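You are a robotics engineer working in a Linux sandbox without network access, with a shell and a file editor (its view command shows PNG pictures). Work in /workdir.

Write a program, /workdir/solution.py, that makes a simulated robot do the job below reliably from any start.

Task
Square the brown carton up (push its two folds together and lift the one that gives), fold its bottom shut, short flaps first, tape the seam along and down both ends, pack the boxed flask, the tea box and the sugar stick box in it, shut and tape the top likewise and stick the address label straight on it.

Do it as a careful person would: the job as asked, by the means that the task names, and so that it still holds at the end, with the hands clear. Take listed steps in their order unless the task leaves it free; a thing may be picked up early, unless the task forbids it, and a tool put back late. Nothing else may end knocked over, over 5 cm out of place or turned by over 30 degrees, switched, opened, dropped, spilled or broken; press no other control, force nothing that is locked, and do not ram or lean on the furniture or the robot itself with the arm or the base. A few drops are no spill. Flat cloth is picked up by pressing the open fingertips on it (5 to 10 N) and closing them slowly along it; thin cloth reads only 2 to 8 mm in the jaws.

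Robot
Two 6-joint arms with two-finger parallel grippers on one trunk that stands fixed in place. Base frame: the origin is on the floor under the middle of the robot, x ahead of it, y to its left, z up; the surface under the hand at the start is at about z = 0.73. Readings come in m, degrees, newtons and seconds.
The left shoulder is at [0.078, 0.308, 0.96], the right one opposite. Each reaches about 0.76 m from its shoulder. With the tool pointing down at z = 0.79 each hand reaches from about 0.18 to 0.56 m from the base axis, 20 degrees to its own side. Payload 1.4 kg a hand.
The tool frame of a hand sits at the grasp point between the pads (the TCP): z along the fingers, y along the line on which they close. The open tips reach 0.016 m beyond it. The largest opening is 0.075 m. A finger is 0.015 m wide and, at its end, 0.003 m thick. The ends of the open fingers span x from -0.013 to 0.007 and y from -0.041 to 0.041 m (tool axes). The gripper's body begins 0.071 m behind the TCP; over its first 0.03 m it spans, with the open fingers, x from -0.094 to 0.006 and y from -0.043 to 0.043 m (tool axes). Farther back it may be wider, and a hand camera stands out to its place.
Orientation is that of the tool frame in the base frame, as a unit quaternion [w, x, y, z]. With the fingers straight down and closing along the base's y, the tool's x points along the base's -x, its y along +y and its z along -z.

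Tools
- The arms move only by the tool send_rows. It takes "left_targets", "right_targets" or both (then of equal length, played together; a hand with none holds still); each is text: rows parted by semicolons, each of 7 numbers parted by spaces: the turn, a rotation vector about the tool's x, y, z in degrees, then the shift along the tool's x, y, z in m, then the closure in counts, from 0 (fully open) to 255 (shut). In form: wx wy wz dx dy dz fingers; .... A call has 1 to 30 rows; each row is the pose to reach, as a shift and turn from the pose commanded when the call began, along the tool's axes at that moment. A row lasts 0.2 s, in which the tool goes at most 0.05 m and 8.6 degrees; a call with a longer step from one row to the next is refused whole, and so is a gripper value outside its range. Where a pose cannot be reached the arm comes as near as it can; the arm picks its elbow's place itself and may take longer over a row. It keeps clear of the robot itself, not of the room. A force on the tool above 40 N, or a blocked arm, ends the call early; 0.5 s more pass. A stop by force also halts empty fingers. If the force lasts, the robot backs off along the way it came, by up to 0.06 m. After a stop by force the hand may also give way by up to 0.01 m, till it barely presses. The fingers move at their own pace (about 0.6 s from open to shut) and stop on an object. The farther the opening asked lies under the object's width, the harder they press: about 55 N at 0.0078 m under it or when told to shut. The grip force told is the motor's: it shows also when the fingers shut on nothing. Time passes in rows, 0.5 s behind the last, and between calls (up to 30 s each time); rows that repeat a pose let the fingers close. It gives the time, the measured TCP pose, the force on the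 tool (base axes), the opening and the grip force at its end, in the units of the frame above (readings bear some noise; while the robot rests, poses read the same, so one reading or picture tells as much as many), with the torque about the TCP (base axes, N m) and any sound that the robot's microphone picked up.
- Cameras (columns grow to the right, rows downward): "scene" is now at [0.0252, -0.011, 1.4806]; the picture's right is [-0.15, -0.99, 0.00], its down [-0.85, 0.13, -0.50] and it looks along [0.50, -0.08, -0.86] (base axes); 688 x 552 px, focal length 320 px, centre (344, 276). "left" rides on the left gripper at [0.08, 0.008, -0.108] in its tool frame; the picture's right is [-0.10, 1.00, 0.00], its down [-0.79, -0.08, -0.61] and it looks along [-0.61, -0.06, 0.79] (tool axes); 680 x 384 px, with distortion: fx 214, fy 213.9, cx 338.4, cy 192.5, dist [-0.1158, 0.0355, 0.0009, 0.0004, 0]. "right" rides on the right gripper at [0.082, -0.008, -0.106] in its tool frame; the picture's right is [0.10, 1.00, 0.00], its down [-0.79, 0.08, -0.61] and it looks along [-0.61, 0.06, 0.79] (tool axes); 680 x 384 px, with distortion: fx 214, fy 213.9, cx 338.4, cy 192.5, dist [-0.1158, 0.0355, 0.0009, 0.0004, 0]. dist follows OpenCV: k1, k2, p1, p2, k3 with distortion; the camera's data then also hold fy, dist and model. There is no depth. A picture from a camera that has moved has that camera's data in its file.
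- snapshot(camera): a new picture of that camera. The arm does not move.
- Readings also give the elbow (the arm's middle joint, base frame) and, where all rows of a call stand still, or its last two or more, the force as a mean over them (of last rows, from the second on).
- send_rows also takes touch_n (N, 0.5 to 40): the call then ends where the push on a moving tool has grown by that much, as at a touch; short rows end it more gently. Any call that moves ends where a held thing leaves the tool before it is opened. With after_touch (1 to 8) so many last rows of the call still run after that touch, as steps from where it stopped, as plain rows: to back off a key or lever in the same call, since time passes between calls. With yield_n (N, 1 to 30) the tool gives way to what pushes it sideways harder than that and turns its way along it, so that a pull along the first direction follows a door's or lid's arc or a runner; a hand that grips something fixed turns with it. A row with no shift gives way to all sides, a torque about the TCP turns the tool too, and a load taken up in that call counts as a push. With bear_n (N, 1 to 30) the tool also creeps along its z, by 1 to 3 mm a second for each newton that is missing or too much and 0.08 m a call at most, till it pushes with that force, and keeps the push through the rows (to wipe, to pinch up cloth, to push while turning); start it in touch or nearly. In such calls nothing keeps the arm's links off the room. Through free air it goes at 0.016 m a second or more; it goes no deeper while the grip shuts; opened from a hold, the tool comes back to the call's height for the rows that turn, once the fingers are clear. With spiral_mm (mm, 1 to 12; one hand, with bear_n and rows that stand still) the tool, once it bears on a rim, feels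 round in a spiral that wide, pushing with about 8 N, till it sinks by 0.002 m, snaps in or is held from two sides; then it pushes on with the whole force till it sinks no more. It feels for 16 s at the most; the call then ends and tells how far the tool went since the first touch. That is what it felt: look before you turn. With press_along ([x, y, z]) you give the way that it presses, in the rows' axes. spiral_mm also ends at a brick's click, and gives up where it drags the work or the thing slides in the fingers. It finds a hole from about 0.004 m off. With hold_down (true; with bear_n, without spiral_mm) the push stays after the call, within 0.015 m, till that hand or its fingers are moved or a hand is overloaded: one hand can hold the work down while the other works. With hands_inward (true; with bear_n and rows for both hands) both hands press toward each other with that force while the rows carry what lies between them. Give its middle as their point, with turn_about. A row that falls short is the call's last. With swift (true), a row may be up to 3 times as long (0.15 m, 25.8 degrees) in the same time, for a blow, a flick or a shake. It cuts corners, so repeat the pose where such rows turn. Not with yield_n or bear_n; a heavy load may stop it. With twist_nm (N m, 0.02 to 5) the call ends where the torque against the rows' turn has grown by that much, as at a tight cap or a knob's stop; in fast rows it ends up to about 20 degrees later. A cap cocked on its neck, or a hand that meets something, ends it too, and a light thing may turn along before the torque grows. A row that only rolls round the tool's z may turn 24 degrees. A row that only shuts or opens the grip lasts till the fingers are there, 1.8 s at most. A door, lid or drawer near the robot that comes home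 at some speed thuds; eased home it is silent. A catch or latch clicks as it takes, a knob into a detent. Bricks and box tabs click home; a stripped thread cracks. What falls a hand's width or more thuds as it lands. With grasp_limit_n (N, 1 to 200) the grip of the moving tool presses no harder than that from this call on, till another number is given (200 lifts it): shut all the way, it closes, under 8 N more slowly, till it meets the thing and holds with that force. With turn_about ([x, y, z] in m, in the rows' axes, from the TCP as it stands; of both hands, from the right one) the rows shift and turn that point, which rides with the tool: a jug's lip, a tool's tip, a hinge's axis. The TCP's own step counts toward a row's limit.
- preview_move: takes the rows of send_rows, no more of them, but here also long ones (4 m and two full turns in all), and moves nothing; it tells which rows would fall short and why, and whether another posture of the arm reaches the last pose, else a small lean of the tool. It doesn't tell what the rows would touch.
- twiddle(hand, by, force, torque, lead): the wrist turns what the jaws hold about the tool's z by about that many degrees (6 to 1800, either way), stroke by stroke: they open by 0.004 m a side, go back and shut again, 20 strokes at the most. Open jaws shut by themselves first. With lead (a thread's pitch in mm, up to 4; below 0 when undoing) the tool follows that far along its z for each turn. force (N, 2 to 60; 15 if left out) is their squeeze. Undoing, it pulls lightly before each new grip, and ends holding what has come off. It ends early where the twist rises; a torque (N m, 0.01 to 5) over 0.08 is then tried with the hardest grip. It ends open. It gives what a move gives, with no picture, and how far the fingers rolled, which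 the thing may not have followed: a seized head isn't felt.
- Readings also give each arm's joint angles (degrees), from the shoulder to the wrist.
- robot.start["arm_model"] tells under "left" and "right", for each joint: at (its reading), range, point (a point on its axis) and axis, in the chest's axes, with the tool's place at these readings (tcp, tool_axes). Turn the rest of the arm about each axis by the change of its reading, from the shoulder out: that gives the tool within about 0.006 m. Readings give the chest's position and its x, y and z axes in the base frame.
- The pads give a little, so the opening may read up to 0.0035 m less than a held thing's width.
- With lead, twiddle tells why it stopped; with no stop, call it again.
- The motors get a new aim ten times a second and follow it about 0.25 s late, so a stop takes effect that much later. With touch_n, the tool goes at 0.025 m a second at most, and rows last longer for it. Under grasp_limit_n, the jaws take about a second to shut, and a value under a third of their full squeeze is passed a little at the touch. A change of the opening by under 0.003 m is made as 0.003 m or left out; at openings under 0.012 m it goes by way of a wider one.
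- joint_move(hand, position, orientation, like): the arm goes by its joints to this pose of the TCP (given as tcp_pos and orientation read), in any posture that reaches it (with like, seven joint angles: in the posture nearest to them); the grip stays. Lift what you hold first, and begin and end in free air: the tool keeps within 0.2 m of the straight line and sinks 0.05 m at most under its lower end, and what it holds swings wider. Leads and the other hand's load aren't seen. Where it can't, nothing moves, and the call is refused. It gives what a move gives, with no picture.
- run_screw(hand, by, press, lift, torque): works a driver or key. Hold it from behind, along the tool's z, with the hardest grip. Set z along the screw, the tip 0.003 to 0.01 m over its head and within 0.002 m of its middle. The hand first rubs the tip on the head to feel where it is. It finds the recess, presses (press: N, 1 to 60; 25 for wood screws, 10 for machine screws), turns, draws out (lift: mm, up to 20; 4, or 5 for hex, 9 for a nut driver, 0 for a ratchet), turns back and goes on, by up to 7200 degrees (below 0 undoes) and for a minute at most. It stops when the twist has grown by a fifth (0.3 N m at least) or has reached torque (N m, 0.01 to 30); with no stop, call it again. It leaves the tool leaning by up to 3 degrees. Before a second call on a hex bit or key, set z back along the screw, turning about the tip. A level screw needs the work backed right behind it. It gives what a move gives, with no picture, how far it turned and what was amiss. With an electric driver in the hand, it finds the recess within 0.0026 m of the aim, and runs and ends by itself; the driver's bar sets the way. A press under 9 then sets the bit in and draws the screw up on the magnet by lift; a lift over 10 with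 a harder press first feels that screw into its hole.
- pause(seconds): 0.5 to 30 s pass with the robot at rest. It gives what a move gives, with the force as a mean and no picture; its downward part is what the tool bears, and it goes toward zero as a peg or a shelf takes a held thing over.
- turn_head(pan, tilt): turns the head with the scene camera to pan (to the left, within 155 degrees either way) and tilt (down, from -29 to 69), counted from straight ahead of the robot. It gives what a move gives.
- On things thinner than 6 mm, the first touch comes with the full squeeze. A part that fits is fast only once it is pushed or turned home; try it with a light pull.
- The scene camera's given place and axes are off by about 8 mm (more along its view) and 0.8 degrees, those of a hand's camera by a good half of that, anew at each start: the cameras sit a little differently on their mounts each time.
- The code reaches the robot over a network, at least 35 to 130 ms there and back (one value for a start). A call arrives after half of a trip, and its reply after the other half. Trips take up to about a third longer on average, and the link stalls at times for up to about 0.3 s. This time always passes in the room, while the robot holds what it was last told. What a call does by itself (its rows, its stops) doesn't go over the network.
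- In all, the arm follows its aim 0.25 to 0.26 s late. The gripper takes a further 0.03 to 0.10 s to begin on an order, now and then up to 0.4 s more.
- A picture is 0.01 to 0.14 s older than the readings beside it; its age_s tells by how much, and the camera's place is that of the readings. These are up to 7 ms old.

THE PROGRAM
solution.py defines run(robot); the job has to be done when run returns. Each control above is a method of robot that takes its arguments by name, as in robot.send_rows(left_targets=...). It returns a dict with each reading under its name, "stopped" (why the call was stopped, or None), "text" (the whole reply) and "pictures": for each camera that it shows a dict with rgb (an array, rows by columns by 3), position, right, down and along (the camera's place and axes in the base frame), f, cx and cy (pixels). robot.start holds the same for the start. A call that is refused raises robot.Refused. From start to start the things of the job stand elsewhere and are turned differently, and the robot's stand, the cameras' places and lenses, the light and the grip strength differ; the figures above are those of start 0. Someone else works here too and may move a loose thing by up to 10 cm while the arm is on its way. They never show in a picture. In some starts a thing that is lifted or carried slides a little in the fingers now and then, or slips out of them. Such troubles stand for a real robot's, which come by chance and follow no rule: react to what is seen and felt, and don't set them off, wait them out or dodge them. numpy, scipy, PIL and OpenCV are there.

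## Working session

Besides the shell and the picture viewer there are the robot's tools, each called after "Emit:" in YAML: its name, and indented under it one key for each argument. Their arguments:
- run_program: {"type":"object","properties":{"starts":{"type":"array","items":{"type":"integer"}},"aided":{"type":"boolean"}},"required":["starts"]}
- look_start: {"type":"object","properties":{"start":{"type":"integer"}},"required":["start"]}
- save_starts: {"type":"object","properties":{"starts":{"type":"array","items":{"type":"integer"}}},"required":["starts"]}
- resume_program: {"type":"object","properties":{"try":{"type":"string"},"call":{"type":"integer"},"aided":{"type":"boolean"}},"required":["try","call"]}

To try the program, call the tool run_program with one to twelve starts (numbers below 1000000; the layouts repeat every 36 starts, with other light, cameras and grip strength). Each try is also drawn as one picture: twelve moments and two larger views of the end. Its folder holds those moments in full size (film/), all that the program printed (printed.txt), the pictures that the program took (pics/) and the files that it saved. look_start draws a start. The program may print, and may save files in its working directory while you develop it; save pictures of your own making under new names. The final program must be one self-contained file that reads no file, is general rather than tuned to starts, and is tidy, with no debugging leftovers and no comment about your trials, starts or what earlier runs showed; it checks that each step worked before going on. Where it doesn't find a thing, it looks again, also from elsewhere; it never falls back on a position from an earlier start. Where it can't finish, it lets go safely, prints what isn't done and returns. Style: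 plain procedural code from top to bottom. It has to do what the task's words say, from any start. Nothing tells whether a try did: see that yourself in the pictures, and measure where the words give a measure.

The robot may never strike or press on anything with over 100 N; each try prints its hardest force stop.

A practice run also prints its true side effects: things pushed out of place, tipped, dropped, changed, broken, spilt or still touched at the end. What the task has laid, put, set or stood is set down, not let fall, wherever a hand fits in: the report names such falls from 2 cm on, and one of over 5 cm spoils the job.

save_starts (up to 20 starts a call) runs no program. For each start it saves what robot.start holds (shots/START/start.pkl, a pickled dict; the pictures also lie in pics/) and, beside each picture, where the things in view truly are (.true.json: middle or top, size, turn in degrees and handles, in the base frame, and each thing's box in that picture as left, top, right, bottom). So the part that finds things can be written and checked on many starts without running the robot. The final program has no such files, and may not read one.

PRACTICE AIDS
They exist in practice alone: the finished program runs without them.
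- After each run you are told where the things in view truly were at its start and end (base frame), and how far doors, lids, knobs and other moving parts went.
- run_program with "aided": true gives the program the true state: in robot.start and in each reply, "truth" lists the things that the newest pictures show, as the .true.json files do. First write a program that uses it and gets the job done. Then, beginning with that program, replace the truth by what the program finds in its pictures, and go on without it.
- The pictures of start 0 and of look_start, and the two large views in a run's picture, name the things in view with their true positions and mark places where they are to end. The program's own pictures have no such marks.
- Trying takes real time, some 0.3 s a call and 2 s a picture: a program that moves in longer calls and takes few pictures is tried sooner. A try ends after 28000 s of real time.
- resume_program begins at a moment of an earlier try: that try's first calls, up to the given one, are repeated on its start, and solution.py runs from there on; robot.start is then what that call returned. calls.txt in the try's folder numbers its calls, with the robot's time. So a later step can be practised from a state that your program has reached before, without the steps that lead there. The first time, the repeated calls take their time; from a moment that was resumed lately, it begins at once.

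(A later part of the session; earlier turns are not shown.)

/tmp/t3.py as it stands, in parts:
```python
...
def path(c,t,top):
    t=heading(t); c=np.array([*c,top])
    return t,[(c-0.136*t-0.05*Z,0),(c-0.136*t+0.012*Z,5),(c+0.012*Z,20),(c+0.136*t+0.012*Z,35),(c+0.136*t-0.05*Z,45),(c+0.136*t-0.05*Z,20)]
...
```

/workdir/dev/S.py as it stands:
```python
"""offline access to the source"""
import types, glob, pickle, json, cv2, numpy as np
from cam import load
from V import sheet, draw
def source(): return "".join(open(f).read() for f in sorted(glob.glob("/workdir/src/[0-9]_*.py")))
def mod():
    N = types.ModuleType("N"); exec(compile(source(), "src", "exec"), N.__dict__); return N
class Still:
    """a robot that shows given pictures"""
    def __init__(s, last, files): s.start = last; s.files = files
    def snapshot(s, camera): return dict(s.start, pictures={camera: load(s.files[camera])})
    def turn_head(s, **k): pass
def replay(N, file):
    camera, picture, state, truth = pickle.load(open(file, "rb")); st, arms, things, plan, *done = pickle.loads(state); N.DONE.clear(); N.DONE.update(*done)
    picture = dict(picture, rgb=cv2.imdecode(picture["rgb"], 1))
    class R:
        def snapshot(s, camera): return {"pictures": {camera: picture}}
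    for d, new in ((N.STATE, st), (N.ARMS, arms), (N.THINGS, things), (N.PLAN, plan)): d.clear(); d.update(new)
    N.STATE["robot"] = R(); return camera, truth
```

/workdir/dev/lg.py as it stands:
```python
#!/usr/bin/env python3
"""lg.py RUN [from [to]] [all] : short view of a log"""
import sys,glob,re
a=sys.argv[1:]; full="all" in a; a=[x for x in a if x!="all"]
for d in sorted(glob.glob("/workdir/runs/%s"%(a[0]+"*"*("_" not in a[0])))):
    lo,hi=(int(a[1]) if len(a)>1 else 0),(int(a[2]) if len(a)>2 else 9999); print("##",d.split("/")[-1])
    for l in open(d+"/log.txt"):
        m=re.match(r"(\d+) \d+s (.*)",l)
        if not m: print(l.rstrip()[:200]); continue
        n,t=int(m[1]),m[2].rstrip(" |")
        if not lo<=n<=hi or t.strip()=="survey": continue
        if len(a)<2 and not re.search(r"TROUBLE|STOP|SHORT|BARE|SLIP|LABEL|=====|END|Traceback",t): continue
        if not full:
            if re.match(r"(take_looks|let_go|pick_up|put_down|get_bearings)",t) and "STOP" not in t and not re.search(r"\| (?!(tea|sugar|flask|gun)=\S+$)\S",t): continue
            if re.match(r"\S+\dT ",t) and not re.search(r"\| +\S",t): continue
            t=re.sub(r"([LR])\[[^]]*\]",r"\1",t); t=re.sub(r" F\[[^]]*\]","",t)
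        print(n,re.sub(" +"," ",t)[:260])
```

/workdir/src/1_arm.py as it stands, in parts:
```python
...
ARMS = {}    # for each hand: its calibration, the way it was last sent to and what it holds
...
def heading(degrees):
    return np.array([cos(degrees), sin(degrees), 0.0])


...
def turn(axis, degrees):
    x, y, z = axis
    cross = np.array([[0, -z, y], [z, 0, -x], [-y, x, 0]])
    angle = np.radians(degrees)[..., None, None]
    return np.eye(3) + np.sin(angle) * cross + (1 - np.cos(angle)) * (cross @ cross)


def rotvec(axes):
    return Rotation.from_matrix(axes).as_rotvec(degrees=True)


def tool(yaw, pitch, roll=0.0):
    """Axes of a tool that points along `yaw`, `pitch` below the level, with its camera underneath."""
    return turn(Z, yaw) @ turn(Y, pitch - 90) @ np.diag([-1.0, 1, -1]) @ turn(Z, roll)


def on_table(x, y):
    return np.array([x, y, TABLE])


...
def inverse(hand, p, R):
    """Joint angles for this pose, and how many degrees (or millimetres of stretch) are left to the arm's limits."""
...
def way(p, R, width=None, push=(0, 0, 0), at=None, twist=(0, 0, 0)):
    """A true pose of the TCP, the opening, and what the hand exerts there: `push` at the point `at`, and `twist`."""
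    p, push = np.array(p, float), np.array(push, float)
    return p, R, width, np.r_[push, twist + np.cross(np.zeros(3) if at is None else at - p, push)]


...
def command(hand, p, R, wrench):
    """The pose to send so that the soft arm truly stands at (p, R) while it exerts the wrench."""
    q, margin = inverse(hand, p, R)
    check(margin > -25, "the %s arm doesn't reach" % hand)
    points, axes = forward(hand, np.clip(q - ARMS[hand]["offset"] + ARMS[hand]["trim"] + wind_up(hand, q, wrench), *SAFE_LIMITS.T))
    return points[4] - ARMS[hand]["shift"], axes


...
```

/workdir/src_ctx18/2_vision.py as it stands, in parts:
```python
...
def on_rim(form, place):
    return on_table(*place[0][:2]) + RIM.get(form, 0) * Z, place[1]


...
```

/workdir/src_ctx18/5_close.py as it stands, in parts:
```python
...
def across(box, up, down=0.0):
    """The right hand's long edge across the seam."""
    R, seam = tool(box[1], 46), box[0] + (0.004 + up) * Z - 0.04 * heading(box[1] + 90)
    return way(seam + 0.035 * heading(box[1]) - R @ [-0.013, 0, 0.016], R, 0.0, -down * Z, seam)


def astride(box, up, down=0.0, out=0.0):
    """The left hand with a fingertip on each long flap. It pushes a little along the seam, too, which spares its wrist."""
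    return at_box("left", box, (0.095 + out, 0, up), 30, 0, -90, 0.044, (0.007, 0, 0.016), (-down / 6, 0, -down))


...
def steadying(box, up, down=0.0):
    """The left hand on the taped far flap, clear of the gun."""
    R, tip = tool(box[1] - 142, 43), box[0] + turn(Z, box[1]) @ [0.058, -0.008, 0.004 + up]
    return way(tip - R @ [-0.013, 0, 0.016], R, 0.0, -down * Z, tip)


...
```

```bash
cd /workdir; cat src/5_close.py
```

```text
# ---------------------------------------------------------------- folding the flaps

# A `box` is the middle of the standing carton's rim and its yaw. Places on it are counted along the seam toward the hand's
# own end, across it toward the far wall, and up from the rim.
LAST = 72  # the angle to which a pinched long flap is folded
HOLD = 19  # the force that keeps the flaps shut and the carton in place


def at_box(hand, box, place, toe, lean, spin=0, width=0.0, spot=(0.003, 0, 0.016), push=(0, 0, 0), twist=0.0):
    """The hand's `spot` at a place on the box; the tool points down, toed toward the middle and leant toward the far wall."""
    centre, yaw = box
    axes = np.column_stack([SIDE[hand] * heading(yaw + 90), heading(yaw), Z])
    R = turn(Z, yaw) @ turn(Y, -lean) @ turn(X, -SIDE[hand] * toe) @ tool(spin, 90)
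    point = centre + axes @ place
    return way(point - R @ spot, R, width, axes @ push, point, -twist * heading(yaw + 90))


def on_short_flap(hand, box, up, width, pull=0.0):
    return at_box(hand, box, (0.1218, -0.01, up), 0, 35, 0, width, push=(pull, 0, 0))


def behind_short_flap(hand, box, angle, radius, push=0.0, off=0.004):
    """The inner finger on the outside of a short flap that is folded by `angle`."""
    place = (0.1218 + off * cos(angle) - radius * sin(angle), -0.01, radius * cos(angle) + off * sin(angle) - 0.0045)
    return at_box(hand, box, place, 0, 35, 0, WIDE, (0.003, -SIDE[hand] * 0.0395, 0.016), (-push * cos(angle), 0, -push * sin(angle)))


def on_long_flap(box, side, angle, width=0.0, down=4.0, twist=0.45, out=0.0, rise=0.0):
    """The left hand pinching the end of the far (1) or near (-1) long flap, which is folded by `angle`."""
    place = (0.09 + out, side * (0.085 - 0.062 * sin(angle) + 0.002 * cos(angle)), 0.062 * cos(angle) + 0.002 * sin(angle) + rise)
    return at_box("left", box, place, 68 if side > 0 else 62, side * angle, -90, width, push=(0, 0, -down), twist=side * twist)


def edge_on(box, place, toe, lean, down=0.0, back=0.0):
    """The right hand with the long edge of its shut fingers underneath, along the seam."""
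    return at_box("right", box, place, toe, lean, -90, spot=(-0.013, 0, 0.016), push=(0, -back, -down))


def on_far_flap(box, up, down=0.0):
    return edge_on(box, (0.01, 0.022, up), 32, np.interp(up, (0.02, 0.1), (0, 12)), down, 0.2 * down)


def across(box, up, down=0.0):
    """The right hand's long edge across the seam."""
    R, seam = tool(box[1], 46), box[0] + (0.004 + up) * Z - 0.04 * heading(box[1] + 90)
    return way(seam + 0.035 * heading(box[1]) - R @ [-0.013, 0, 0.016], R, 0.0, -down * Z, seam)


def astride(box, up, down=0.0, out=0.0):
    """The left hand with a fingertip on each long flap. It pushes a little along the seam, too, which spares its wrist."""
    return at_box("left", box, (0.095 + out, 0, up), 30, 0, -90, 0.044, (0.007, 0, 0.016), (-down / 6, 0, -down))


def pinching_ease(box, things):
    return min(ease(hand, [on_short_flap(hand, box, 0.125, WIDE), on_short_flap(hand, box, 0.055, 0, 3)], things) for hand in HANDS)


def folding_ease(box, things):
    short = [[on_short_flap(hand, box, 0.125, WIDE), behind_short_flap(hand, box, 0, 0.11, 0, 0.02), behind_short_flap(hand, box, 115, 0.054, 7)] for hand in HANDS]
    left = [on_long_flap(box, 1, 0, 0.06, 0, 0, 0.06, 0.03), on_long_flap(box, 1, LAST), on_long_flap(box, -1, LAST)]
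    right = [edge_on(box, (-0.058, -0.02, 0.12), 38, 15), edge_on(box, (-0.058, -0.036, -0.016), 38, 3, 5), on_far_flap(box, 0.006, 8)]
    return min(ease("left", short[0] + left, things), ease("right", short[1] + right, things))


def bend(flaps, angle):
    """Notes how far flaps, by their numbers, have been folded at the most."""
    STATE["bent"][flaps] = np.maximum(STATE["bent"][flaps], angle)


def square_by_short_flaps(box, goal):
    """Pulls the carton square between both hands and sets it in place."""
    def pinch(box, *stage):
        return lambda hand: on_short_flap(hand, box, *stage)

    for hand in HANDS:
        travel(hand, pinch(box, 0.125, WIDE)(hand))
    confirm_carton()
    both(pinch(box, 0.11, WIDE), pinch(box, 0.055, WIDE), speed=0.08)
    for hand, inward in product(HANDS, (0.02, -0.02)):
        if lag(hand)[2] > 0.018:
            shifted = box[0] - SIDE[hand] * inward * heading(box[1] + 90), box[1]
            move(hand, *[pinch(place, up, WIDE)(hand) for place, up in ((box, 0.11), (shifted, 0.11), (shifted, 0.055))], speed=0.08)
    both(pinch(box, 0.055, 0), grasp_limit_n=15)
    check(all(opening(hand) > 0.0015 for hand in HANDS), "a short flap isn't in the jaws")
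    both(*[pinch(blend(box, goal, part), 0.057, 0, 3) for part in (0.25, 0.5, 0.75, 1)], speed=0.07, spin=25)
    note_carton(STATE["form"], goal)
    both(pinch(goal, 0.057, 0), pinch(goal, 0.057, 0.04), pinch(goal, 0.057, 0.04), pinch(goal, 0.105, 0.04), speed=0.08)


def fold_short_flaps():
    """Folds the short flaps past level, so that they stay mostly down."""
    form, box = STATE["form"], find_carton()

    def fold(*stage):
        return lambda hand: behind_short_flap(hand, box, *stage)

    if not STATE["bent"].any():
        if pinching_ease(box, obstacles("carton")) < -1:
            box = tow(PLAN["shut " + form])
        square_by_short_flaps(box, on_rim(form, PLAN["shut " + form]))
        box = on_rim(form, PLAN["shut " + form])
    else:
        for hand in HANDS:
            travel(hand, fold(0, 0.115, 0, 0.02)(hand))
    both(fold(0, 0.115, 0, 0.02), fold(0, 0.072, 0, 0.02), speed=0.1)
    bend([0, 2], 90)
    both(*[fold(angle, 0.068, 3) for angle in (0, 15, 30)], fold(45, 0.068, 3.5), fold(60, 0.063, 4), fold(75, 0.056, 5), fold(90, 0.052, 5), speed=0.06)
    both(fold(125 if form == "bottom up" else 115, 0.054, 7), speed=0.05)
    check(all(lag(hand)[2] < 0.025 for hand in HANDS), "a short flap doesn't go down")
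    bend([0, 2], 118)
    both(fold(90, 0.052, 2), fold(60, 0.06), fold(18, 0.13), speed=0.08)
    note_carton(form, box, sprung_back())


def pinch_long_flap(box, side, angle, out=0.0):
    move("left", on_long_flap(box, side, angle, 0.06, 0, 0, 0.05, 0.01), on_long_flap(box, side, angle, 0.06, 0, 0, out), speed=0.08)
    move("left", on_long_flap(box, side, angle, 0, 0, 0, out), grasp_limit_n=50)
    check(opening("left") > 0.0012, "a long flap isn't in the jaws")


def steer(box, goal, *hold):
    """Slides and turns the carton by its pinched near flap."""
    move("left", *[on_long_flap(blend(box, goal, part), -1, *hold) for part in np.linspace(0.1, 1, 10)], speed=0.06, spin=20)


def steer_back():
    """Takes a half-shut carton back to where its flaps are folded, if it stands elsewhere."""
    form, box, near = STATE["form"], find_carton(), sprung_back()[1]
    goal = on_rim(form, PLAN["shut " + form])
    if apart(box, goal) > 0.04:
        travel("left", on_long_flap(box, -1, near, 0.06, 0, 0, 0.06, 0.03))
        pinch_long_flap(box, -1, near, -0.005)
        steer(box, goal, near, 0, 1, 0, -0.005)
        note_carton(form, goal, sprung_back())
        move("left", *[on_long_flap(goal, -1, near, 0.03, 0, 0, out) for out in (0, 0, 0.06)], speed=0.08)
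        rest("left")


def roll_long_flap(box, side, angles, out=0.0):
    move("left", *[on_long_flap(box, side, angle, 0, 2 if side < 0 and angle < 50 else 4, out=out) for angle in angles], speed=0.05, spin=20)
    bend([2 + side], angles[-1] - skew("left"))
    check(skew("left") < 15, "a long flap doesn't go down")


def fold_long_flaps():
    """Rolls the far flap over the short ones while the right hand holds these down, then the near one. The left hand keeps hold of that."""
    form, box, (_, near, _, far) = STATE["form"], find_carton(), sprung_back()
    travel("left", on_long_flap(box, 1, far, 0.06, 0, 0, 0.06, 0.03))
    travel("right", edge_on(box, (-0.058, -0.02, 0.12), 38, 15) if near < 15 else edge_on(box, (0.01, -0.02, 0.12), 34, 12))
    confirm_carton()
    if near < 15:
        move("right", edge_on(box, (-0.05, -0.03, 0.08), 42, 6), edge_on(box, (-0.05, -0.036, 0.06), 46, 3), speed=0.08, grasp_limit_n=200)
        trim("right")
        move("right", edge_on(box, (-0.066, -0.036, 0.045), 48, 3), edge_on(box, (-0.066, -0.036, 0.01), 40, 3, 3),
             edge_on(box, (-0.058, -0.036, -0.016), 38, 3, 5), speed=0.05)
        check(lag("right")[2] < 0.015, "the short flaps don't go down")
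    pinch_long_flap(box, 1, far)
    roll_long_flap(box, 1, np.linspace(far, 52, 5)[1:])
    untrim("right")
    if near < 15:
        move("right", edge_on(box, (-0.04, -0.036, 0.06), 38, 6), edge_on(box, (0.01, -0.02, 0.11), 34, 12), speed=0.08)
    roll_long_flap(box, 1, (55, 64, LAST))
    move("right", on_far_flap(box, 0.1), on_far_flap(box, 0.04), speed=0.1)
    follow({"right": [on_far_flap(box, 0.022), on_far_flap(box, 0.016, 7)],
            "left": [on_long_flap(box, 1, LAST), on_long_flap(box, 1, LAST, 0, 1, 0.1)]}, speed=0.05)
    move("left", *[on_long_flap(box, 1, LAST, 0.014, 0, 0, out) for out in (0, 0, 0.06)], speed=0.08)
    move("right", on_far_flap(box, 0.006, 8), speed=0.05)
    bend([3], 90)
    box = find_carton((90, near, 90, 86))
    move("left", on_long_flap(box, 1, 0, 0.06, 0, 0, 0.06, 0.02), on_long_flap(box, -1, near, 0.06, 0, 0, 0.06, 0.01), speed=0.1)
    pinch_long_flap(box, -1, near, -0.005)
    roll_long_flap(box, -1, np.linspace(near, LAST, 7)[1:], -0.005)
    move("right", on_far_flap(box, 0.03, 2), edge_on(box, (0.1, 0, 0.13), 20, 25), speed=0.08)
    note_carton(form, box, (90, LAST, 90, 84))
    return box


def hold_shut(box):
    """Turns the carton by its near flap to where it is taped, and changes the left hand's hold to one on top of both flaps."""
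    form = STATE["form"]
    goal = on_rim(form, PLAN["tape " + form])
    held = blend(box, goal, 1.07 if form == "upright" else 1)
    steer(box, held, LAST + 5, 0, 2)
    note_carton(form, goal, (90, LAST, 90, 84))
    box = find_carton()
    travel("right", across(box, 0.09))
    move("right", across(box, 0.03), speed=0.08, grasp_limit_n=200)
    trim("right")
    follow({"right": [across(box, 0.02), across(box, 0.016, 8)],
            "left": [on_long_flap(held, -1, LAST), on_long_flap(held, -1, LAST, 0, 1, 0.1)]}, speed=0.06)
    move("left", *[on_long_flap(held, -1, LAST, 0.014, 0, 0, 0, 0.005)] * 2, on_long_flap(held, -1, LAST, 0.014, 0, 0, 0.045, 0.02), speed=0.08)
    move("right", across(box, 0, 13), speed=0.06)
    box = find_carton((90, 75, 90, 90))
    move("left", astride(box, 0.05, 0, 0.06), astride(box, 0.04), astride(box, 0.012), speed=0.1)
    follow({"left": [astride(box, 0.004), astride(box, 0.004, HOLD)], "right": [across(box, 0, 13), across(box, 0)]}, speed=0.05)
    bend([1], 90)
    untrim("right")
    move("right", across(box, 0.06), speed=0.1)
    rest("right")
    check(lag("left")[2] < 0.01, "the long flaps don't lie flat")
    return find_carton(SHUT)


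# ---------------------------------------------------------------- taping

ROLLER = np.array([0.1415, -0.0505, 0.029])
WALL = 0.1355


def rolling(box, along, up, tilt, ahead=0.0, down=0.0, aside=0.0, grasp=FOR_TAPING):
    """The gun upright with its roller over the seam, nose down but for `tilt`, pushing ahead along the seam and down."""
    centre, yaw = box
    forward_way = heading(yaw + 90)
    nose = -cos(tilt) * Z - sin(tilt) * forward_way
    axes = np.column_stack([nose, np.cross(-heading(yaw), nose), -heading(yaw)])
    roller = centre + along * forward_way + aside * heading(yaw) + (0.004 + up) * Z
    return holding(grasp, roller - axes @ ROLLER, axes, push=ahead * forward_way - down * Z, at=ROLLER)


def roller_on(box):
    """Where the roller is along the seam, beside it and over the shut flaps."""
    _, spot, grip = ARMS["right"]["grasp"]
    across, along, up = (point_of("right", (ROLLER - spot) @ grip) - box[0]) @ turn(Z, box[1])
    return along, across, up - 0.004


def steadying(box, up, down=0.0):
    """The left hand on the taped far flap, clear of the gun."""
    R, tip = tool(box[1] - 142, 43), box[0] + turn(Z, box[1]) @ [0.058, -0.008, 0.004 + up]
    return way(tip - R @ [-0.013, 0, 0.016], R, 0.0, -down * Z, tip)


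def beside(box):
    return at_box("left", box, (0.1, 0.15, 0.06), 45, 0, -90)


def taping_ease(box, things):
    gun = [rolling(box, *stage) for stage in ((-0.17, -0.04, 0), (-WALL, -0.06, 0, 6), (0.02, 0.012, 20, 1, 6), (WALL, -0.06, 45, -6),
                                              (WALL, -0.06, 25, -6), (0.14, 0.01, 45), (0.16, 0.04, 15))]
    left = [on_long_flap(box, -1, LAST + 5), on_long_flap(box, -1, LAST, 0.014, 0, 0, 0.045, 0.02), astride(box, 0.05, 0, 0.06),
            astride(box, 0.004, HOLD), beside(box), steadying(box, 0.05), steadying(box, 0, 11)]
    between = min(arms_apart(steadying(box, 0, 11), rolling(box, *stage)) for stage in ((0.1, 0.012, 42, 1, 6), (0.14, 0.01, 45, 1, 5)))
    return min(ease("right", gun, things, cover(FOR_TAPING)), ease("right", [across(box, 0.09), across(box, 0, 13)], things),
               ease("left", left, things), (between - 0.035) / 0.03)


def roll(box, *stages, speed=0.05):
    """Takes the roller through stages and steers it back toward the seam. Tells whether tape was heard to unwind."""
    move("right", *[rolling(box, *stage, aside=STATE["aside"], grasp=ARMS["right"]["grasp"]) for stage in stages], speed=speed)
    STATE["aside"] = np.clip(STATE["aside"] - 0.6 * roller_on(box)[1], -0.015, 0.015)
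    return "rip" in str(STATE["last"].get("heard"))


def note_slip():
    """Sees how the gun has slid and turned in the fingers, and allows for that from now on."""
    view, (p, R) = look(), pose("right")
    drawn = np.linalg.norm((view["colour"] - STATE["drawings"])[..., :2], axis=-1) < 0.12
    parts, evidence = shape("gun", dict(view, hidden=drawn | view["hidden"] & (view["colour"][..., 2] < -0.8)))[:2]

    def grasp(slip):
        return "gun", HANDLE + [slip[0], 0, slip[1]], turn(Y, slip[2]) @ FOR_TAPING[2]

    def model(slip):
        _, spot, grip = grasp(slip)
        return [p + (part - spot) @ grip @ R.T for part in parts]

    slip, match = locate(view, model, evidence, [np.zeros(3)], (0.002, 0.008, 5))
    if match > 0.5:
        ARMS["right"]["grasp"] = grasp(slip)
        check(abs(slip[2]) < 14, "the gun has slid too far in the fingers")


def meet_wall(box):
    """Presses the roller on the first end wall, no harder than the carton bears, and rolls it up a little.
    Returns where that wall is, and the push."""
    heard = [roll(box, (-WALL, -0.06, 0), speed=0.04)]
    for push in (4, 5, 6):
        heard.append(roll(box, (-WALL, -0.06, 0, push), speed=0.04))
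        wall = roller_on(box)[0]
        if wall > 0.01 - WALL:
            push -= 120 * (wall + WALL)
            break
    heard.append(roll(box, (wall, -0.025, 2, max(push, 3), -1.5), speed=0.04))
    if not any(heard):
        roll(box, (-WALL, -0.04, 0), (-0.17, -0.04, 0))
        raise Trouble("the tape doesn't take hold")
    return roller_on(box)[0], np.clip(push, 3, 5)


def start_strip(box):
    """Takes the gun and sets it on the first end wall, while the left hand keeps the flaps shut."""
    for _ in range(4):
        try:
            pick_up("right", FOR_TAPING, THINGS["gun"][1])
            travel("right", rolling(box, -0.17, -0.04, 0))
            note_slip()
            move("right", rolling(box, -0.155, -0.06, 0, grasp=ARMS["right"]["grasp"]), speed=0.06)
            trim("right")
            STATE["aside"] = 0.0
            return meet_wall(box)
        except Trouble as trouble:
            print("Starting the strip: %s." % trouble)
            move("left", astride(box, 0.004, HOLD))
            let_go("right")
            rest("right")
            ready_gun()
    raise Trouble("the strip can't be started")


def mount_edge(box, wall, push):
    """Pushes the roller up the first wall till it slips over the edge, and sets it on the flaps."""
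    for up in np.arange(-0.005, 0.04, 0.005):
        roll(box, (wall, up, 5, push, -1.5), speed=0.04)
        if roller_on(box)[0] > wall + 0.014:
            break
    along, _, up = roller_on(box)
    along = max(along - 0.004, wall + 0.024)
    roll(box, (along, up, 8, 1, 1), (along, 0.012, 8, 0.5, 7), speed=0.06)
    return along


def run_strip(box, wall, push):
    """Rolls the strip on along the seam and down the other end wall, and cuts it."""
    along = mount_edge(box, wall, push)
    while along > wall - 0.01 and roller_on(box)[0] > wall + 0.02:
        along -= 0.006
        roll(box, (along, 0.012, 8, 0, 6))
    if roller_on(box)[2] < -0.005:
        roll(box, (wall, -0.025, 5), (wall, -0.025, 5, push))
        mount_edge(box, wall, push)
    roll(box, (-0.07, 0.012, 8, 1, 6))
    roll(box, (-0.035, 0.012, 8, 1, 7))
    check(roller_on(box)[2] > -0.012, "the roller isn't on the seam")
    move("left", astride(box, 0.004), astride(box, 0.04, 0, 0.02), beside(box), speed=0.1)
    box, lead = (box[0] + max(wall + WALL - 0.005, 0) * heading(box[1] + 90), box[1]), 0.0
    for along, tilt in ((0.015, 20), (0.06, 32), (0.1, 42)):
        roll(box, (along - lead, 0.012, tilt, 1, 6), speed=0.06)
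        lead += roller_on(box)[0] - along
    move("left", steadying(box, 0.05), steadying(box, 0.01), speed=0.1)
    move("left", steadying(box, 0, 11), speed=0.08)
    end_strip(box, along - lead)
    untrim("right")
    move("left", steadying(box, 0), steadying(box, 0.04), beside(box), speed=0.1)


def end_strip(box, start):
    """Drops the roller over the last edge, rolls it up that wall nearly to the edge and down again, and cuts the tape."""
    for highest in (-0.019, -0.028):
        for along in np.arange(start + 0.01, 0.18, 0.01):
            if roller_on(box)[2] > -0.008:
                roll(box, (along, 0.01, 45, 1, 5))
        roll(box, (0.14, -0.04, 45), (WALL, -0.04, 45, -6))
        wall, _, height = roller_on(box)
        for up in np.arange(-0.034, 0, 0.006):
            if roller_on(box)[2] < highest:
                roll(box, (WALL, up, 45, -6), speed=0.04)
        if roller_on(box)[0] > wall - 0.005 and roller_on(box)[2] < -0.005:
            break
    low = np.clip(-0.1 - height, -0.075, -0.055)
    roll(box, (WALL, low, 45, -6, 1), speed=0.04)
    roll(box, (WALL, low, 25, -6), speed=0.04)
    roll(box, (0.145, -0.055, 27), (0.16, -0.03, 25), speed=0.06)
    roll(box, (0.16, 0.04, 15), speed=0.06)


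def bare_length(view, box, path):
    """How much of a path over the carton, given along the seam and up from the rim at every 2 mm, shows bare card."""
    points = box[0] + np.array([along * heading(box[1] + 90) + up * Z for along, up in path])
    red = np.array([map_coordinates(view["colour"][..., 0], project(view, points + aside * heading(box[1])).T[::-1], order=1)
                    for aside in (-0.01, 0, 0.01, -0.045, 0.045)])
    return 0.002 * ((red.min(0) > 0.75 * BROWN[0]) & (red[:3].mean(0) < red[3:].mean(0) + 0.055)).sum()


def before_first_wall(box):
    """A way from which the right hand's camera sees the end wall that faces away from the robot."""
    ways = [way(box[0] + turn(Z, box[1]) @ place, tool(box[1] + swing, pitch, roll), WIDE) for place, swing, pitch, roll in (
        ((0, -0.2, 0.04), 0, 20, 0), ((0, -0.2, 0.08), -15, 35, -45), ((-0.05, -0.23, 0.04), -15, 20, 0), ((-0.1, -0.2, 0.08), -15, 20, -45))]
    return max(ways, key=lambda option: ease("right", [option], obstacles()))


def missing_tape():
    """How much of the seam and of the end walls' upper part is seen without tape."""
    box, down = find_carton(SHUT), np.arange(0, -0.04, -0.002)
    missing = bare_length(look(), box, [(along, 0.004) for along in np.arange(-0.135, 0.1235, 0.002)] + [(0.1235, up) for up in down])
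    travel("right", before_first_wall(box))
    missing += bare_length(look("right"), box, [(-0.1235, up) for up in down])
    rest("right")
    return missing


def ready_gun():
    """Lays the gun so that it can be taken with the hand's camera toward its nose."""
    survey("gun")
    for _ in range(3):
        if STATE["attitude"] != ON_PLATE or grasp_ease("right", FOR_TAPING, THINGS["gun"], obstacles("gun")) < 0.3 or apart(THINGS["gun"], PLAN["gun"]) > 0.08:
            shift_gun(PLAN["gun"])


def hold_sealed():
    """Sets the left hand on flaps that a strip with gaps already holds."""
    form, yaw, things = STATE["form"], find_carton(SHUT)[1], obstacles("carton", "gun")
    PLAN.pop("tape again", None)
    box = slide_to(choose("tape again", *PLAN["tape " + form][0][:2], yaw, (0,), lambda place: clear(carton_at(form, place), things, 0.07),
                          lambda place: taping_ease(on_rim(form, place), things)))
    travel("left", astride(box, 0.04))
    move("left", astride(box, 0.004), astride(box, 0.004, HOLD), speed=0.06)
    return find_carton(SHUT)


def well_taped():
    return missing_tape() < (0.009 if STATE["strips"] < 4 else 0.025)


def shut_and_tape(end):
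    prepare("gun")
    if not STATE["sealed"] or not well_taped():
        ready_gun()
        if STATE["bent"].max() < 100:
            fold_short_flaps()
        elif not STATE["sealed"]:
            steer_back()
        box = hold_sealed() if STATE["sealed"] else hold_shut(fold_long_flaps())
        wall, push = start_strip(box)
        STATE["strips"] += 1
        run_strip(box, wall, push)
        put_down("right", PLAN["gun"])
        rest(*HANDS)
        check(well_taped(), "the tape has a gap")
    DONE.add(end + " taped")
    if end == "bottom":
        STATE.update(bent=np.zeros(4), sealed=False, strips=0)


def return_gun():
    survey("gun")
    shift_gun(PLAN["gun back"])
    (centre, yaw, _), place = THINGS["gun"], STATE["gun place"]
    check(STATE["attitude"] == ON_PLATE and np.linalg.norm(centre - place[0]) < 0.042 and abs(wrap(yaw - place[1])) < 25, "the gun isn't back in its place")
    DONE.add("gun back")
```

```bash
cd /workdir; grep -n "" runs/115_start32/solution.py | sed -n 1850,1857p; python3 dev/lg.py 115_start32 172 214 all | cut -c1-230; python3 dev/lg.py 115_start11 | grep -m1 STOP | cut -c1-100
```

```text
1850:    for along, tilt in ((0.015, 20), (0.06, 32), (0.1, 42)):
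1851:        roll(box, (along - lead, 0.012, tilt, 1, 6), speed=0.06)
1852:        lead += roller_on(box)[0] - along
1853:    move("left", steadying(box, 0.05), steadying(box, 0.01), speed=0.1)
1854:    move("left", steadying(box, 0, 11), speed=0.08)
1855:    end_strip(box, along - lead)
1856:    untrim("right")
1857:    move("left", steadying(box, 0), steadying(box, 0.04), beside(box), speed=0.1)
## 115_start32
172 hold_shut:1712 |L e[3,0,1] r1 F[-3,2,20] o43.5 |R[495,-120,977] e[-2,1,-6] r1 F[5,1,0] o0.0 | ft=-1
173 hold_shut:1713T |L e[3,0,1] r1 F[-3,1,19] o43.5 |R[201,-562,1020] e[1,-2,0] r1 F[1,-1,0] o75.0
174  carton hold_shut:1715 bottom up 0.85 [457,-118] 67 sh-3 C=[416,-198,866,-23,90]
175 pick_up:1036T |L e[3,0,1] r1 F[-2,0,18] o43.5 |R[406,-539,814] e[1,0,-2] r0 F[-4,3,1] o75.0
176  find [gun 0.81 [417,-488] 55 err [-2,-2] 1]
177 pick_up:1044 |L e[3,0,1] r1 F[-3,1,19] o43.5 |R[406,-540,795] e[1,-1,-1] r1 F[-1,0,1] o75.0
178 pick_up:1046 |L e[3,0,1] r1 F[-3,0,19] o43.5 |R[404,-538,759] e[0,0,3] r0 F[-2,2,1] o75.0
179 pick_up:1051 |L e[3,0,1] r1 F[-2,1,19] o43.5 |R[404,-538,759] e[0,1,3] r1 F[-1,0,0] o21.9
180 pick_up:1057 |L e[3,0,2] r1 F[-3,1,19] o43.5 |R[403,-534,827] e[-2,5,-4] r1 F[2,-3,-6] o21.9 | gun=[415,-483,826,57,0]
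181  find
181  find
181  find [tea 0.00 ]
182 start_strip:1809T |L e[3,0,2] r1 F[-3,1,19] o43.5 |R[645,-196,1064] e[0,0,-11] r1 F[-4,1,-6] o21.9 | gun=[652,-201,1015,130,91]
183  SLIP [0,0,6] -1.4 err[7,-5,-3] tilt 89.4 err[10,2,-4] tilt 90.8 true 91
184 start_strip:1811 |L e[3,0,2] r1 F[-3,1,19] o43.5 |R[629,-196,1047] e[1,0,-8] r1 F[6,-2,-2] o21.9 | gun=[637,-201,997,176,89]
185 meet_wall:1790 |L e[3,0,2] r1 F[-2,1,19] o43.5 |R[611,-189,1058] e[1,-2,3] r1 F[5,-1,-3] o21.9 ro[-140,-1,-57] | gun=[621,-197,1009,-45,90]
186 meet_wall:1792 |L e[3,0,2] r1 F[-4,1,19] o43.5 |R[608,-188,1059] e[-2,-1,4] r1 F[6,-2,-3] o21.9 ro[-135,0,-56] | gun=[620,-196,1011,-27,90] rip
187 meet_wall:1792 |L e[3,0,2] r1 F[-3,0,19] o43.5 |R[608,-187,1059] e[-3,-1,4] r0 F[3,-3,-4] o21.9 ro[-134,0,-56]
188 meet_wall:1792 |L e[3,0,2] r1 F[-3,1,20] o43.5 |R[608,-187,1059] e[-3,0,4] r0 F[7,-4,-3] o21.9 ro[-132,1,-56]
189 meet_wall:1797 |L e[3,0,2] r1 F[-4,1,18] o43.5 |R[600,-184,1093] e[-2,-2,3] r1 F[2,-1,-8] o21.9 ro[-133,0,-23] | gun=[613,-194,1045,-23,90] rip
190 mount_edge:1827 |L e[3,0,1] r1 F[-3,0,20] o43.5 |R[564,-163,1120] e[-28,16,8] r9 F[1,0,-2] o21.9 ro[-70,6,8] | gun=[570,-167,1070,150,91] rip
191 mount_edge:1832 |L e[3,0,1] r1 F[-3,1,19] o43.5 |R[518,-152,1122] e[-9,2,-7] r3 F[3,-1,4] o21.9 ro[-54,-5,5] | gun=[530,-160,1076,-26,90] snap,rip
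192 run_strip:1841 |L e[3,0,1] r1 F[-3,1,19] o43.5 |R[525,-153,1122] e[-9,1,-7] r3 F[-2,0,-1] o21.9 ro[-62,-5,5] | gun=[536,-161,1076,-30,89]
193 run_strip:1841 |L e[3,0,1] r1 F[-2,1,20] o43.5 |R[531,-155,1122] e[-10,-1,-7] r3 F[-6,0,-2] o21.9 ro[-67,-4,5] | gun=[541,-161,1076,-32,89] rip
194 run_strip:1841 |L e[3,0,1] r1 F[-2,2,18] o43.5 |R[538,-154,1122] e[-9,0,-7] r3 F[-7,1,-3] o21.9 ro[-73,-1,5] | gun=[548,-160,1076,-34,89]
195 run_strip:1841 |L e[3,0,1] r1 F[-4,1,19] o43.5 |R[543,-153,1122] e[-9,4,-8] r3 F[-7,0,-3] o21.9 ro[-77,3,5] | gun=[554,-160,1076,-33,89]
196 run_strip:1841 |L e[3,0,1] r1 F[-3,1,19] o43.5 |R[548,-156,1122] e[-10,4,-7] r3 F[4,1,0] o21.9 ro[-83,2,6] | gun=[558,-161,1076,-33,89]
197 run_strip:1841 |L e[3,0,1] r1 F[-2,2,19] o43.5 |R[553,-159,1122] e[-10,4,-7] r3 F[-6,1,-4] o21.9 ro[-88,0,5] | gun=[563,-165,1076,-32,89] rip
198 run_strip:1841 |L e[3,0,1] r1 F[-2,1,20] o43.5 |R[559,-163,1122] e[-9,3,-8] r3 F[-6,1,-4] o21.9 ro[-96,-1,5] | gun=[570,-169,1076,-33,89]
199 run_strip:1841 |L e[3,0,1] r1 F[-2,1,19] o43.5 |R[565,-165,1122] e[-9,3,-8] r3 F[-4,1,-2] o21.9 ro[-102,0,5] | gun=[575,-171,1076,-32,89]
200 run_strip:1841 |L e[3,0,1] r1 F[-2,0,18] o43.5 |R[571,-167,1122] e[-8,3,-8] r3 F[0,0,1] o21.9 ro[-108,0,5] | gun=[582,-173,1076,-33,89] rip
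201 run_strip:1841 |L e[3,0,1] r1 F[-2,1,20] o43.5 |R[576,-169,1122] e[-8,4,-8] r3 F[-3,1,-2] o21.9 ro[-114,0,5] | gun=[586,-174,1076,-35,89]
202 run_strip:1845 |L e[3,0,1] r1 F[-2,0,19] o43.5 |R[520,-147,1123] e[-6,1,-6] r2 F[3,0,3] o21.9 ro[-58,0,6] | gun=[533,-156,1077,-28,89] rip
203 run_strip:1846 |L e[3,0,1] r1 F[-2,0,19] o43.5 |R[488,-134,1123] e[-6,0,-6] r1 F[2,-1,3] o21.9 ro[-25,-1,6] | gun=[501,-143,1077,-27,89] rip
204 run_strip:1848 |L[416,61,990] e[0,-1,0] r0 F[1,-2,1] o0.0 |R e[-6,0,-6] r1 F[2,-2,3] o21.9
205 run_strip:1851 |R[402,-99,1123] e[-9,-1,-3] r2 F[3,-1,0] o21.9 ro[31,-1,8] | gun=[423,-111,1081,-24,90] rip,rip
206 run_strip:1851 |R[341,-71,1113] e[-6,-1,-2] r1 F[1,0,4] o21.9 ro[54,2,8] | gun=[371,-87,1077,-23,90] rip
207 run_strip:1851 |R[274,-44,1098] e[-3,-2,-1] r1 F[2,0,4] o21.9 ro[96,2,9] | gun=[309,-62,1069,-22,90] rip
208 run_strip:1853 |L[481,-48,941] e[-1,0,8] r1 F[2,-1,2] o0.0 |R e[-4,-2,-1] r1 F[1,0,2] o21.9
209 run_strip:1854 |L[494,-58,942] e[0,0,0] r0 F[-1,1,-1] o0.0 |R e[-2,-3,0] r1 F[0,0,0] o21.9 | STOP stopped in row 6 (left hand): the arm was blocked (hand on something outside); the commanded pose is now the measured one
211 let_go:1099 |L[476,-11,992] e[-4,2,-7] r2 F[6,-4,1] o15.0 |R e[-3,-3,0] r1 F[0,1,-1] o21.9
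214 put_down:1067T |R[402,-537,835] e[-2,1,-2] r1 F[0,0,-5] o21.9 | gun=[414,-486,834,58,0] rip,snap
213 run_strip:1854 |L e[0,0,0] r0 o0.0 |R e[-3,1,1] r2 o21.8 | STOP stopped in row 7 (left hand): th
```

```bash
cd /workdir; grep -h "run_strip:185[34]" runs/115_*/log.txt | grep -v STOP | cut -d'|' -f1,2 | awk '{$1="";$2="";print}' | paste - - | cut -c1-170 | head -16; echo; sed -n 1704,1711p runs/115_start32/solution.py; grep -h "hold_shut:170[57]" runs/115_*/log.txt | sed 's/.*|R/R/' | cut -d'|' -f1 | paste - - | head -8
```

```text
  run_strip:1853 |L[470,-115,942] e[2,-6,10] r2 F[3,-3,3] o0.0	  run_strip:1853 |L[438,-178,943] e[4,-7,11] r2 F[2,-2,2] o0.0
  run_strip:1853 |L[435,-178,943] e[3,-6,11] r2 F[2,-2,2] o0.0	  run_strip:1853 |L[437,-179,944] e[3,-5,11] r2 F[3,-4,2] o0.0
  run_strip:1853 |L[438,-180,943] e[2,-5,11] r2 F[-5,5,1] o0.0	  run_strip:1853 |L[501,-76,938] e[1,0,6] r1 F[-2,1,-1] o0.0
  run_strip:1854 |L[503,-79,931] e[3,-3,8] r1 F[2,-2,14] o0.0	  run_strip:1853 |L[515,-112,859] e[2,0,9] r1 F[-1,1,0] o0.0
  run_strip:1854 |L[516,-113,847] e[3,-1,7] r1 F[2,-1,13] o0.0	  run_strip:1853 |L[489,-72,940] e[3,-2,8] r1 F[-4,2,1] o0.0
  run_strip:1854 |L[492,-72,935] e[5,-3,13] r2 D17.2 F[2,-1,14] o0.0	  run_strip:1853 |L[523,-84,857] e[4,-3,7] r1 F[4,-4,1] o0.0
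  run_strip:1854 |L[524,-83,851] e[5,-2,11] r2 D17.6 F[0,0,12] o0.0	  run_strip:1853 |L[481,-48,941] e[-1,0,8] r1 F[2,-1,2] o0.0
  run_strip:1853 |L[482,-54,940] e[1,-4,8] r1 F[1,0,2] o0.0	  run_strip:1853 |L[482,-54,940] e[0,-3,8] r1 F[2,-1,2] o0.0
  run_strip:1853 |L[484,-54,940] e[2,-4,7] r1 F[-1,0,1] o0.0	  run_strip:1853 |L[484,-55,940] e[2,-4,8] r1 F[2,-1,2] o0.0
  run_strip:1853 |L[498,-79,939] e[2,-3,6] r1 F[4,-2,2] o0.0	  run_strip:1854 |L[501,-78,933] e[4,-2,10] r2 D17.2 F[1,-1,14] o0.0
  run_strip:1853 |L[523,-102,856] e[2,1,6] r0 F[-2,2,1] o0.0	  run_strip:1854 |L[523,-106,849] e[3,-3,8] r2 F[-3,1,12] o0.0
  run_strip:1853 |L[531,-62,936] e[7,-4,3] r2 F[6,-2,4] o0.0	  run_strip:1854 |L[531,-62,930] e[7,-4,8] r2 D17.5 F[3,-2,12] o0.0
  run_strip:1853 |L[491,-74,939] e[0,-1,6] r1 F[1,-1,1] o0.1	  run_strip:1854 |L[496,-78,932] e[5,-5,10] r3 D18.3 F[-1,2,12] o0.0
  run_strip:1853 |L[511,-101,857] e[0,0,7] r0 F[1,0,0] o0.0	  run_strip:1854 |L[513,-101,849] e[3,-1,9] r2 F[-5,3,12] o0.0
  run_strip:1853 |L[503,-58,940] e[2,1,7] r1 F[2,-1,1] o0.0	  run_strip:1854 |L[510,-60,934] e[9,-2,12] r3 D17.6 F[2,-2,13] o0.0
  run_strip:1853 |L[517,-62,856] e[-1,-1,6] r0 F[-5,2,0] o0.6	  run_strip:1854 |L[523,-64,851] e[5,-2,10] r2 D17.1 F[0,0,13] o0.6

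            "left": [on_long_flap(held, -1, LAST), on_long_flap(held, -1, LAST, 0, 1, 0.1)]}, speed=0.06)
    move("left", *[on_long_flap(held, -1, LAST, 0.014, 0, 0, 0, 0.005)] * 2, on_long_flap(held, -1, LAST, 0.014, 0, 0, 0.045, 0.02), speed=0.08)
    move("right", across(box, 0, 13), speed=0.06)
    box = find_carton((90, 75, 90, 90))
    move("left", astride(box, 0.05, 0, 0.06), astride(box, 0.04), astride(box, 0.012), speed=0.1)
    follow({"left": [astride(box, 0.004), astride(box, 0.004, HOLD)], "right": [across(box, 0, 13), across(box, 0)]}, speed=0.05)
    bend([1], 90)
    untrim("right")
R e[-3,0,-5] r1 F[1,0,8] o0.0 	172 349s   carton hold_shut:1707 bottom up 0.88 [437,-176] 61 sh-1 err [5,-3] 1  
R e[-4,3,-6] r1 F[0,-1,9] o0.0 	234 430s   carton hold_shut:1707 bottom up 0.89 [464,-143] 61 sh-1 err [4,-4] 1  
R e[-4,1,-7] r1 F[0,0,7] o0.0 	447 828s   carton hold_shut:1707 upright 0.87 [478,-178] 58 sh1   
R e[-4,0,-5] r1 F[0,0,7] o0.0 	154 289s   carton hold_shut:1707 bottom up 0.89 [453,-138] 60 sh0 err [3,-2] 0  
R e[-6,0,-6] r1 F[0,1,6] o0.0 	347 656s   carton hold_shut:1707 upright 0.90 [492,-151] 63 sh0   
R e[-5,2,-5] r2 F[0,0,7] o0.0 	169 322s   carton hold_shut:1707 bottom up 0.87 [454,-119] 67 sh-0 err [4,1] -0  
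R e[-2,0,-5] r1 F[1,-1,9] o0.0 	189 356s   carton hold_shut:1707 bottom up 0.85 [465,-144] 60 sh-1 err [1,-3] -0  
R e[-6,0,-8] r2 F[0,-1,8] o0.0 	389 722s   carton hold_shut:1707 upright 0.84 [484,-172] 55 sh1   
```

```bash
cd /workdir; export OMP_NUM_THREADS=1 OPENBLAS_NUM_THREADS=1; cat > /tmp/a6.py <<'E'
import sys,re; sys.path.insert(0,'/workdir/dev')
from S import *
N=mod()
for h in N.HANDS: N.ARMS[h]=dict(offset=np.zeros(6),shift=np.zeros(3),trim=np.zeros(6))
def D(h,w):
    p,R,_,wr=w; q,m=N.inverse(h,p,R); c=N.command(h,p,R,wr)
    return round(np.linalg.norm(N.rotvec(c[1]@R.T)),1),round((c[0]-p)[2]*1000),round(m)
def st(box,up,down,sw=-142,pitch=43,back=0):
    R, tip = N.tool(box[1] +sw, pitch), box[0] + N.turn(N.Z, box[1]) @ [0.068, 0, 0.004 + up]
    return N.way(tip - R @ [0.006, 0, 0.016], R, 0.0, -down * N.Z+back*N.heading(box[1]+sw), tip)
for form,x,y,yaw in (("bottom up",.457,-.118,67),("bottom up",.437,-.176,61),("upright",.478,-.178,58),("upright",.492,-.151,63)):
    box=N.on_rim(form,(N.on_table(x,y),yaw))
    print(form,D("left",N.steadying(box,0,11)),D("left",st(box,0,11)),D("left",st(box,0,11,back=2)),D("left",st(box,0,11,pitch=50)),D("left",N.astride(box,.004,19)),D("right",N.across(box,0,13)))
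E
python3 /tmp/a6.py; python3 dev/ts.py 115 | cut -c1-200 | head -30
```

```text
bottom up (np.float64(15.8), -70, 59) (np.float64(15.0), -68, 57) (np.float64(12.6), -63, 57) (np.float64(13.5), -62, 44) (np.float64(14.4), -73, 40) (np.float64(13.5), -57, 54)
bottom up (np.float64(16.1), -75, 45) (np.float64(15.2), -73, 40) (np.float64(12.9), -68, 40) (np.float64(13.7), -67, 14) (np.float64(14.9), -80, 36) (np.float64(12.9), -51, 54)
upright (np.float64(15.7), -77, 24) (np.float64(14.9), -76, 21) (np.float64(12.6), -71, 21) (np.float64(13.5), -70, -1) (np.float64(15.1), -82, 51) (np.float64(13.3), -54, 55)
upright (np.float64(15.8), -76, 41) (np.float64(15.0), -74, 38) (np.float64(12.7), -69, 38) (np.float64(13.6), -69, 15) (np.float64(14.8), -80, 52) (np.float64(13.4), -57, 54)
115_start13 248 yaw 60 wall [-138, -133, -132, -130, -131] (0 0 0) edge 117 last [121] (-26 -1 4) [('end', 111, -54)] [0, 0]
115_start13 461 yaw 56 wall [-141, -136, -135, -133, -134] (0 0 0) edge 118 last [129] (-12 1 2) [('end', 129, -65), ('end', 123, -47)] [0, 0]
115_start24 168 yaw 60 wall [-138, -133, -132, -131, -130] (0 0 0) edge 118 last [118] (-26 -6 4) [('end', 111, -50)] [0, 0]
115_start24 361 yaw 62 wall [-137, -131, -130, -129, -128] (0 0 0) edge 117 last [128] (-9 -0 1) [('end', 129, -66), ('end', 124, -51)] [0, 0]
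115_start44 203 yaw 60 wall [-144, -140, -139, -137, -135] (3 -2 0) edge 109 last [116] (-25 -6 3) [('mou', -52, 5), ('end', 109, -54)] [0, 0]
115_start44 403 yaw 55 wall [-143, -139, -138, -136, -136] (0 0 0) edge 118 last [125] (-14 -2 2) [('end', 125, -64), ('end', 117, -53)] [0, 2]
115_start45 255 yaw 59 wall [-142, -137, -135, -133, -135] (0 0 0) edge 114 last [121] (-15 -4 3) [('run', 37, 2), ('end', 113, -55)] [32, 0]
115_start55 191 yaw 60 wall [-143, -138, -137, -134, -136] (0 0 0) edge 119 last [116] (-20 -6 4) [('end', 111, -49)] [0, 0]
115_start55 391 yaw 58 wall [-143, -138, -136, -134, -135] (0 0 0) edge 117 last [126] (-13 -0 1) [('end', 126, -65), ('end', 118, -51)] [0, 2]
115_start69 215 yaw 60 wall [-138, -131, -130, -129, -128] (0 0 0) edge 120 last [118] (-28 -4 4) [('end', 108, -53)] [0, 0]
115_start69 408 yaw 62 wall [-136, -132, -131, -130, -131] (0 0 0) edge 118 last [129] (-11 0 0) [('mee', -131, -58), ('end', 129, -67), ('end', 125, -55)] [0, 2]
115_start70 182 yaw 59 wall [-143, -137, -136, -135, -135] (0 0 0) edge 108 last [120] (-10 -3 2) [('end', 115, -53)] [0, 0]
115_start70 438 yaw 57 wall [-140, -135, -134, -132, -132] (0 0 0) edge 109 last [124] (0 0 0) [('end', 124, -63), ('end', 124, -52)] [0, 2]
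115_start71 250 yaw 67 wall [-135, -131, -130, -129, -128] (0 0 0) edge 123 last [119] (-14 -3 3) [('end', 117, -52)] [0, 0]
115_start71 481 yaw 56 wall [-141, -136, -134, -133, -133] (0 0 0) edge 115 last [126] (0 0 0) [('mee', -136, -58), ('end', 127, -64), ('end', 132, -53)] [0, 2]
```

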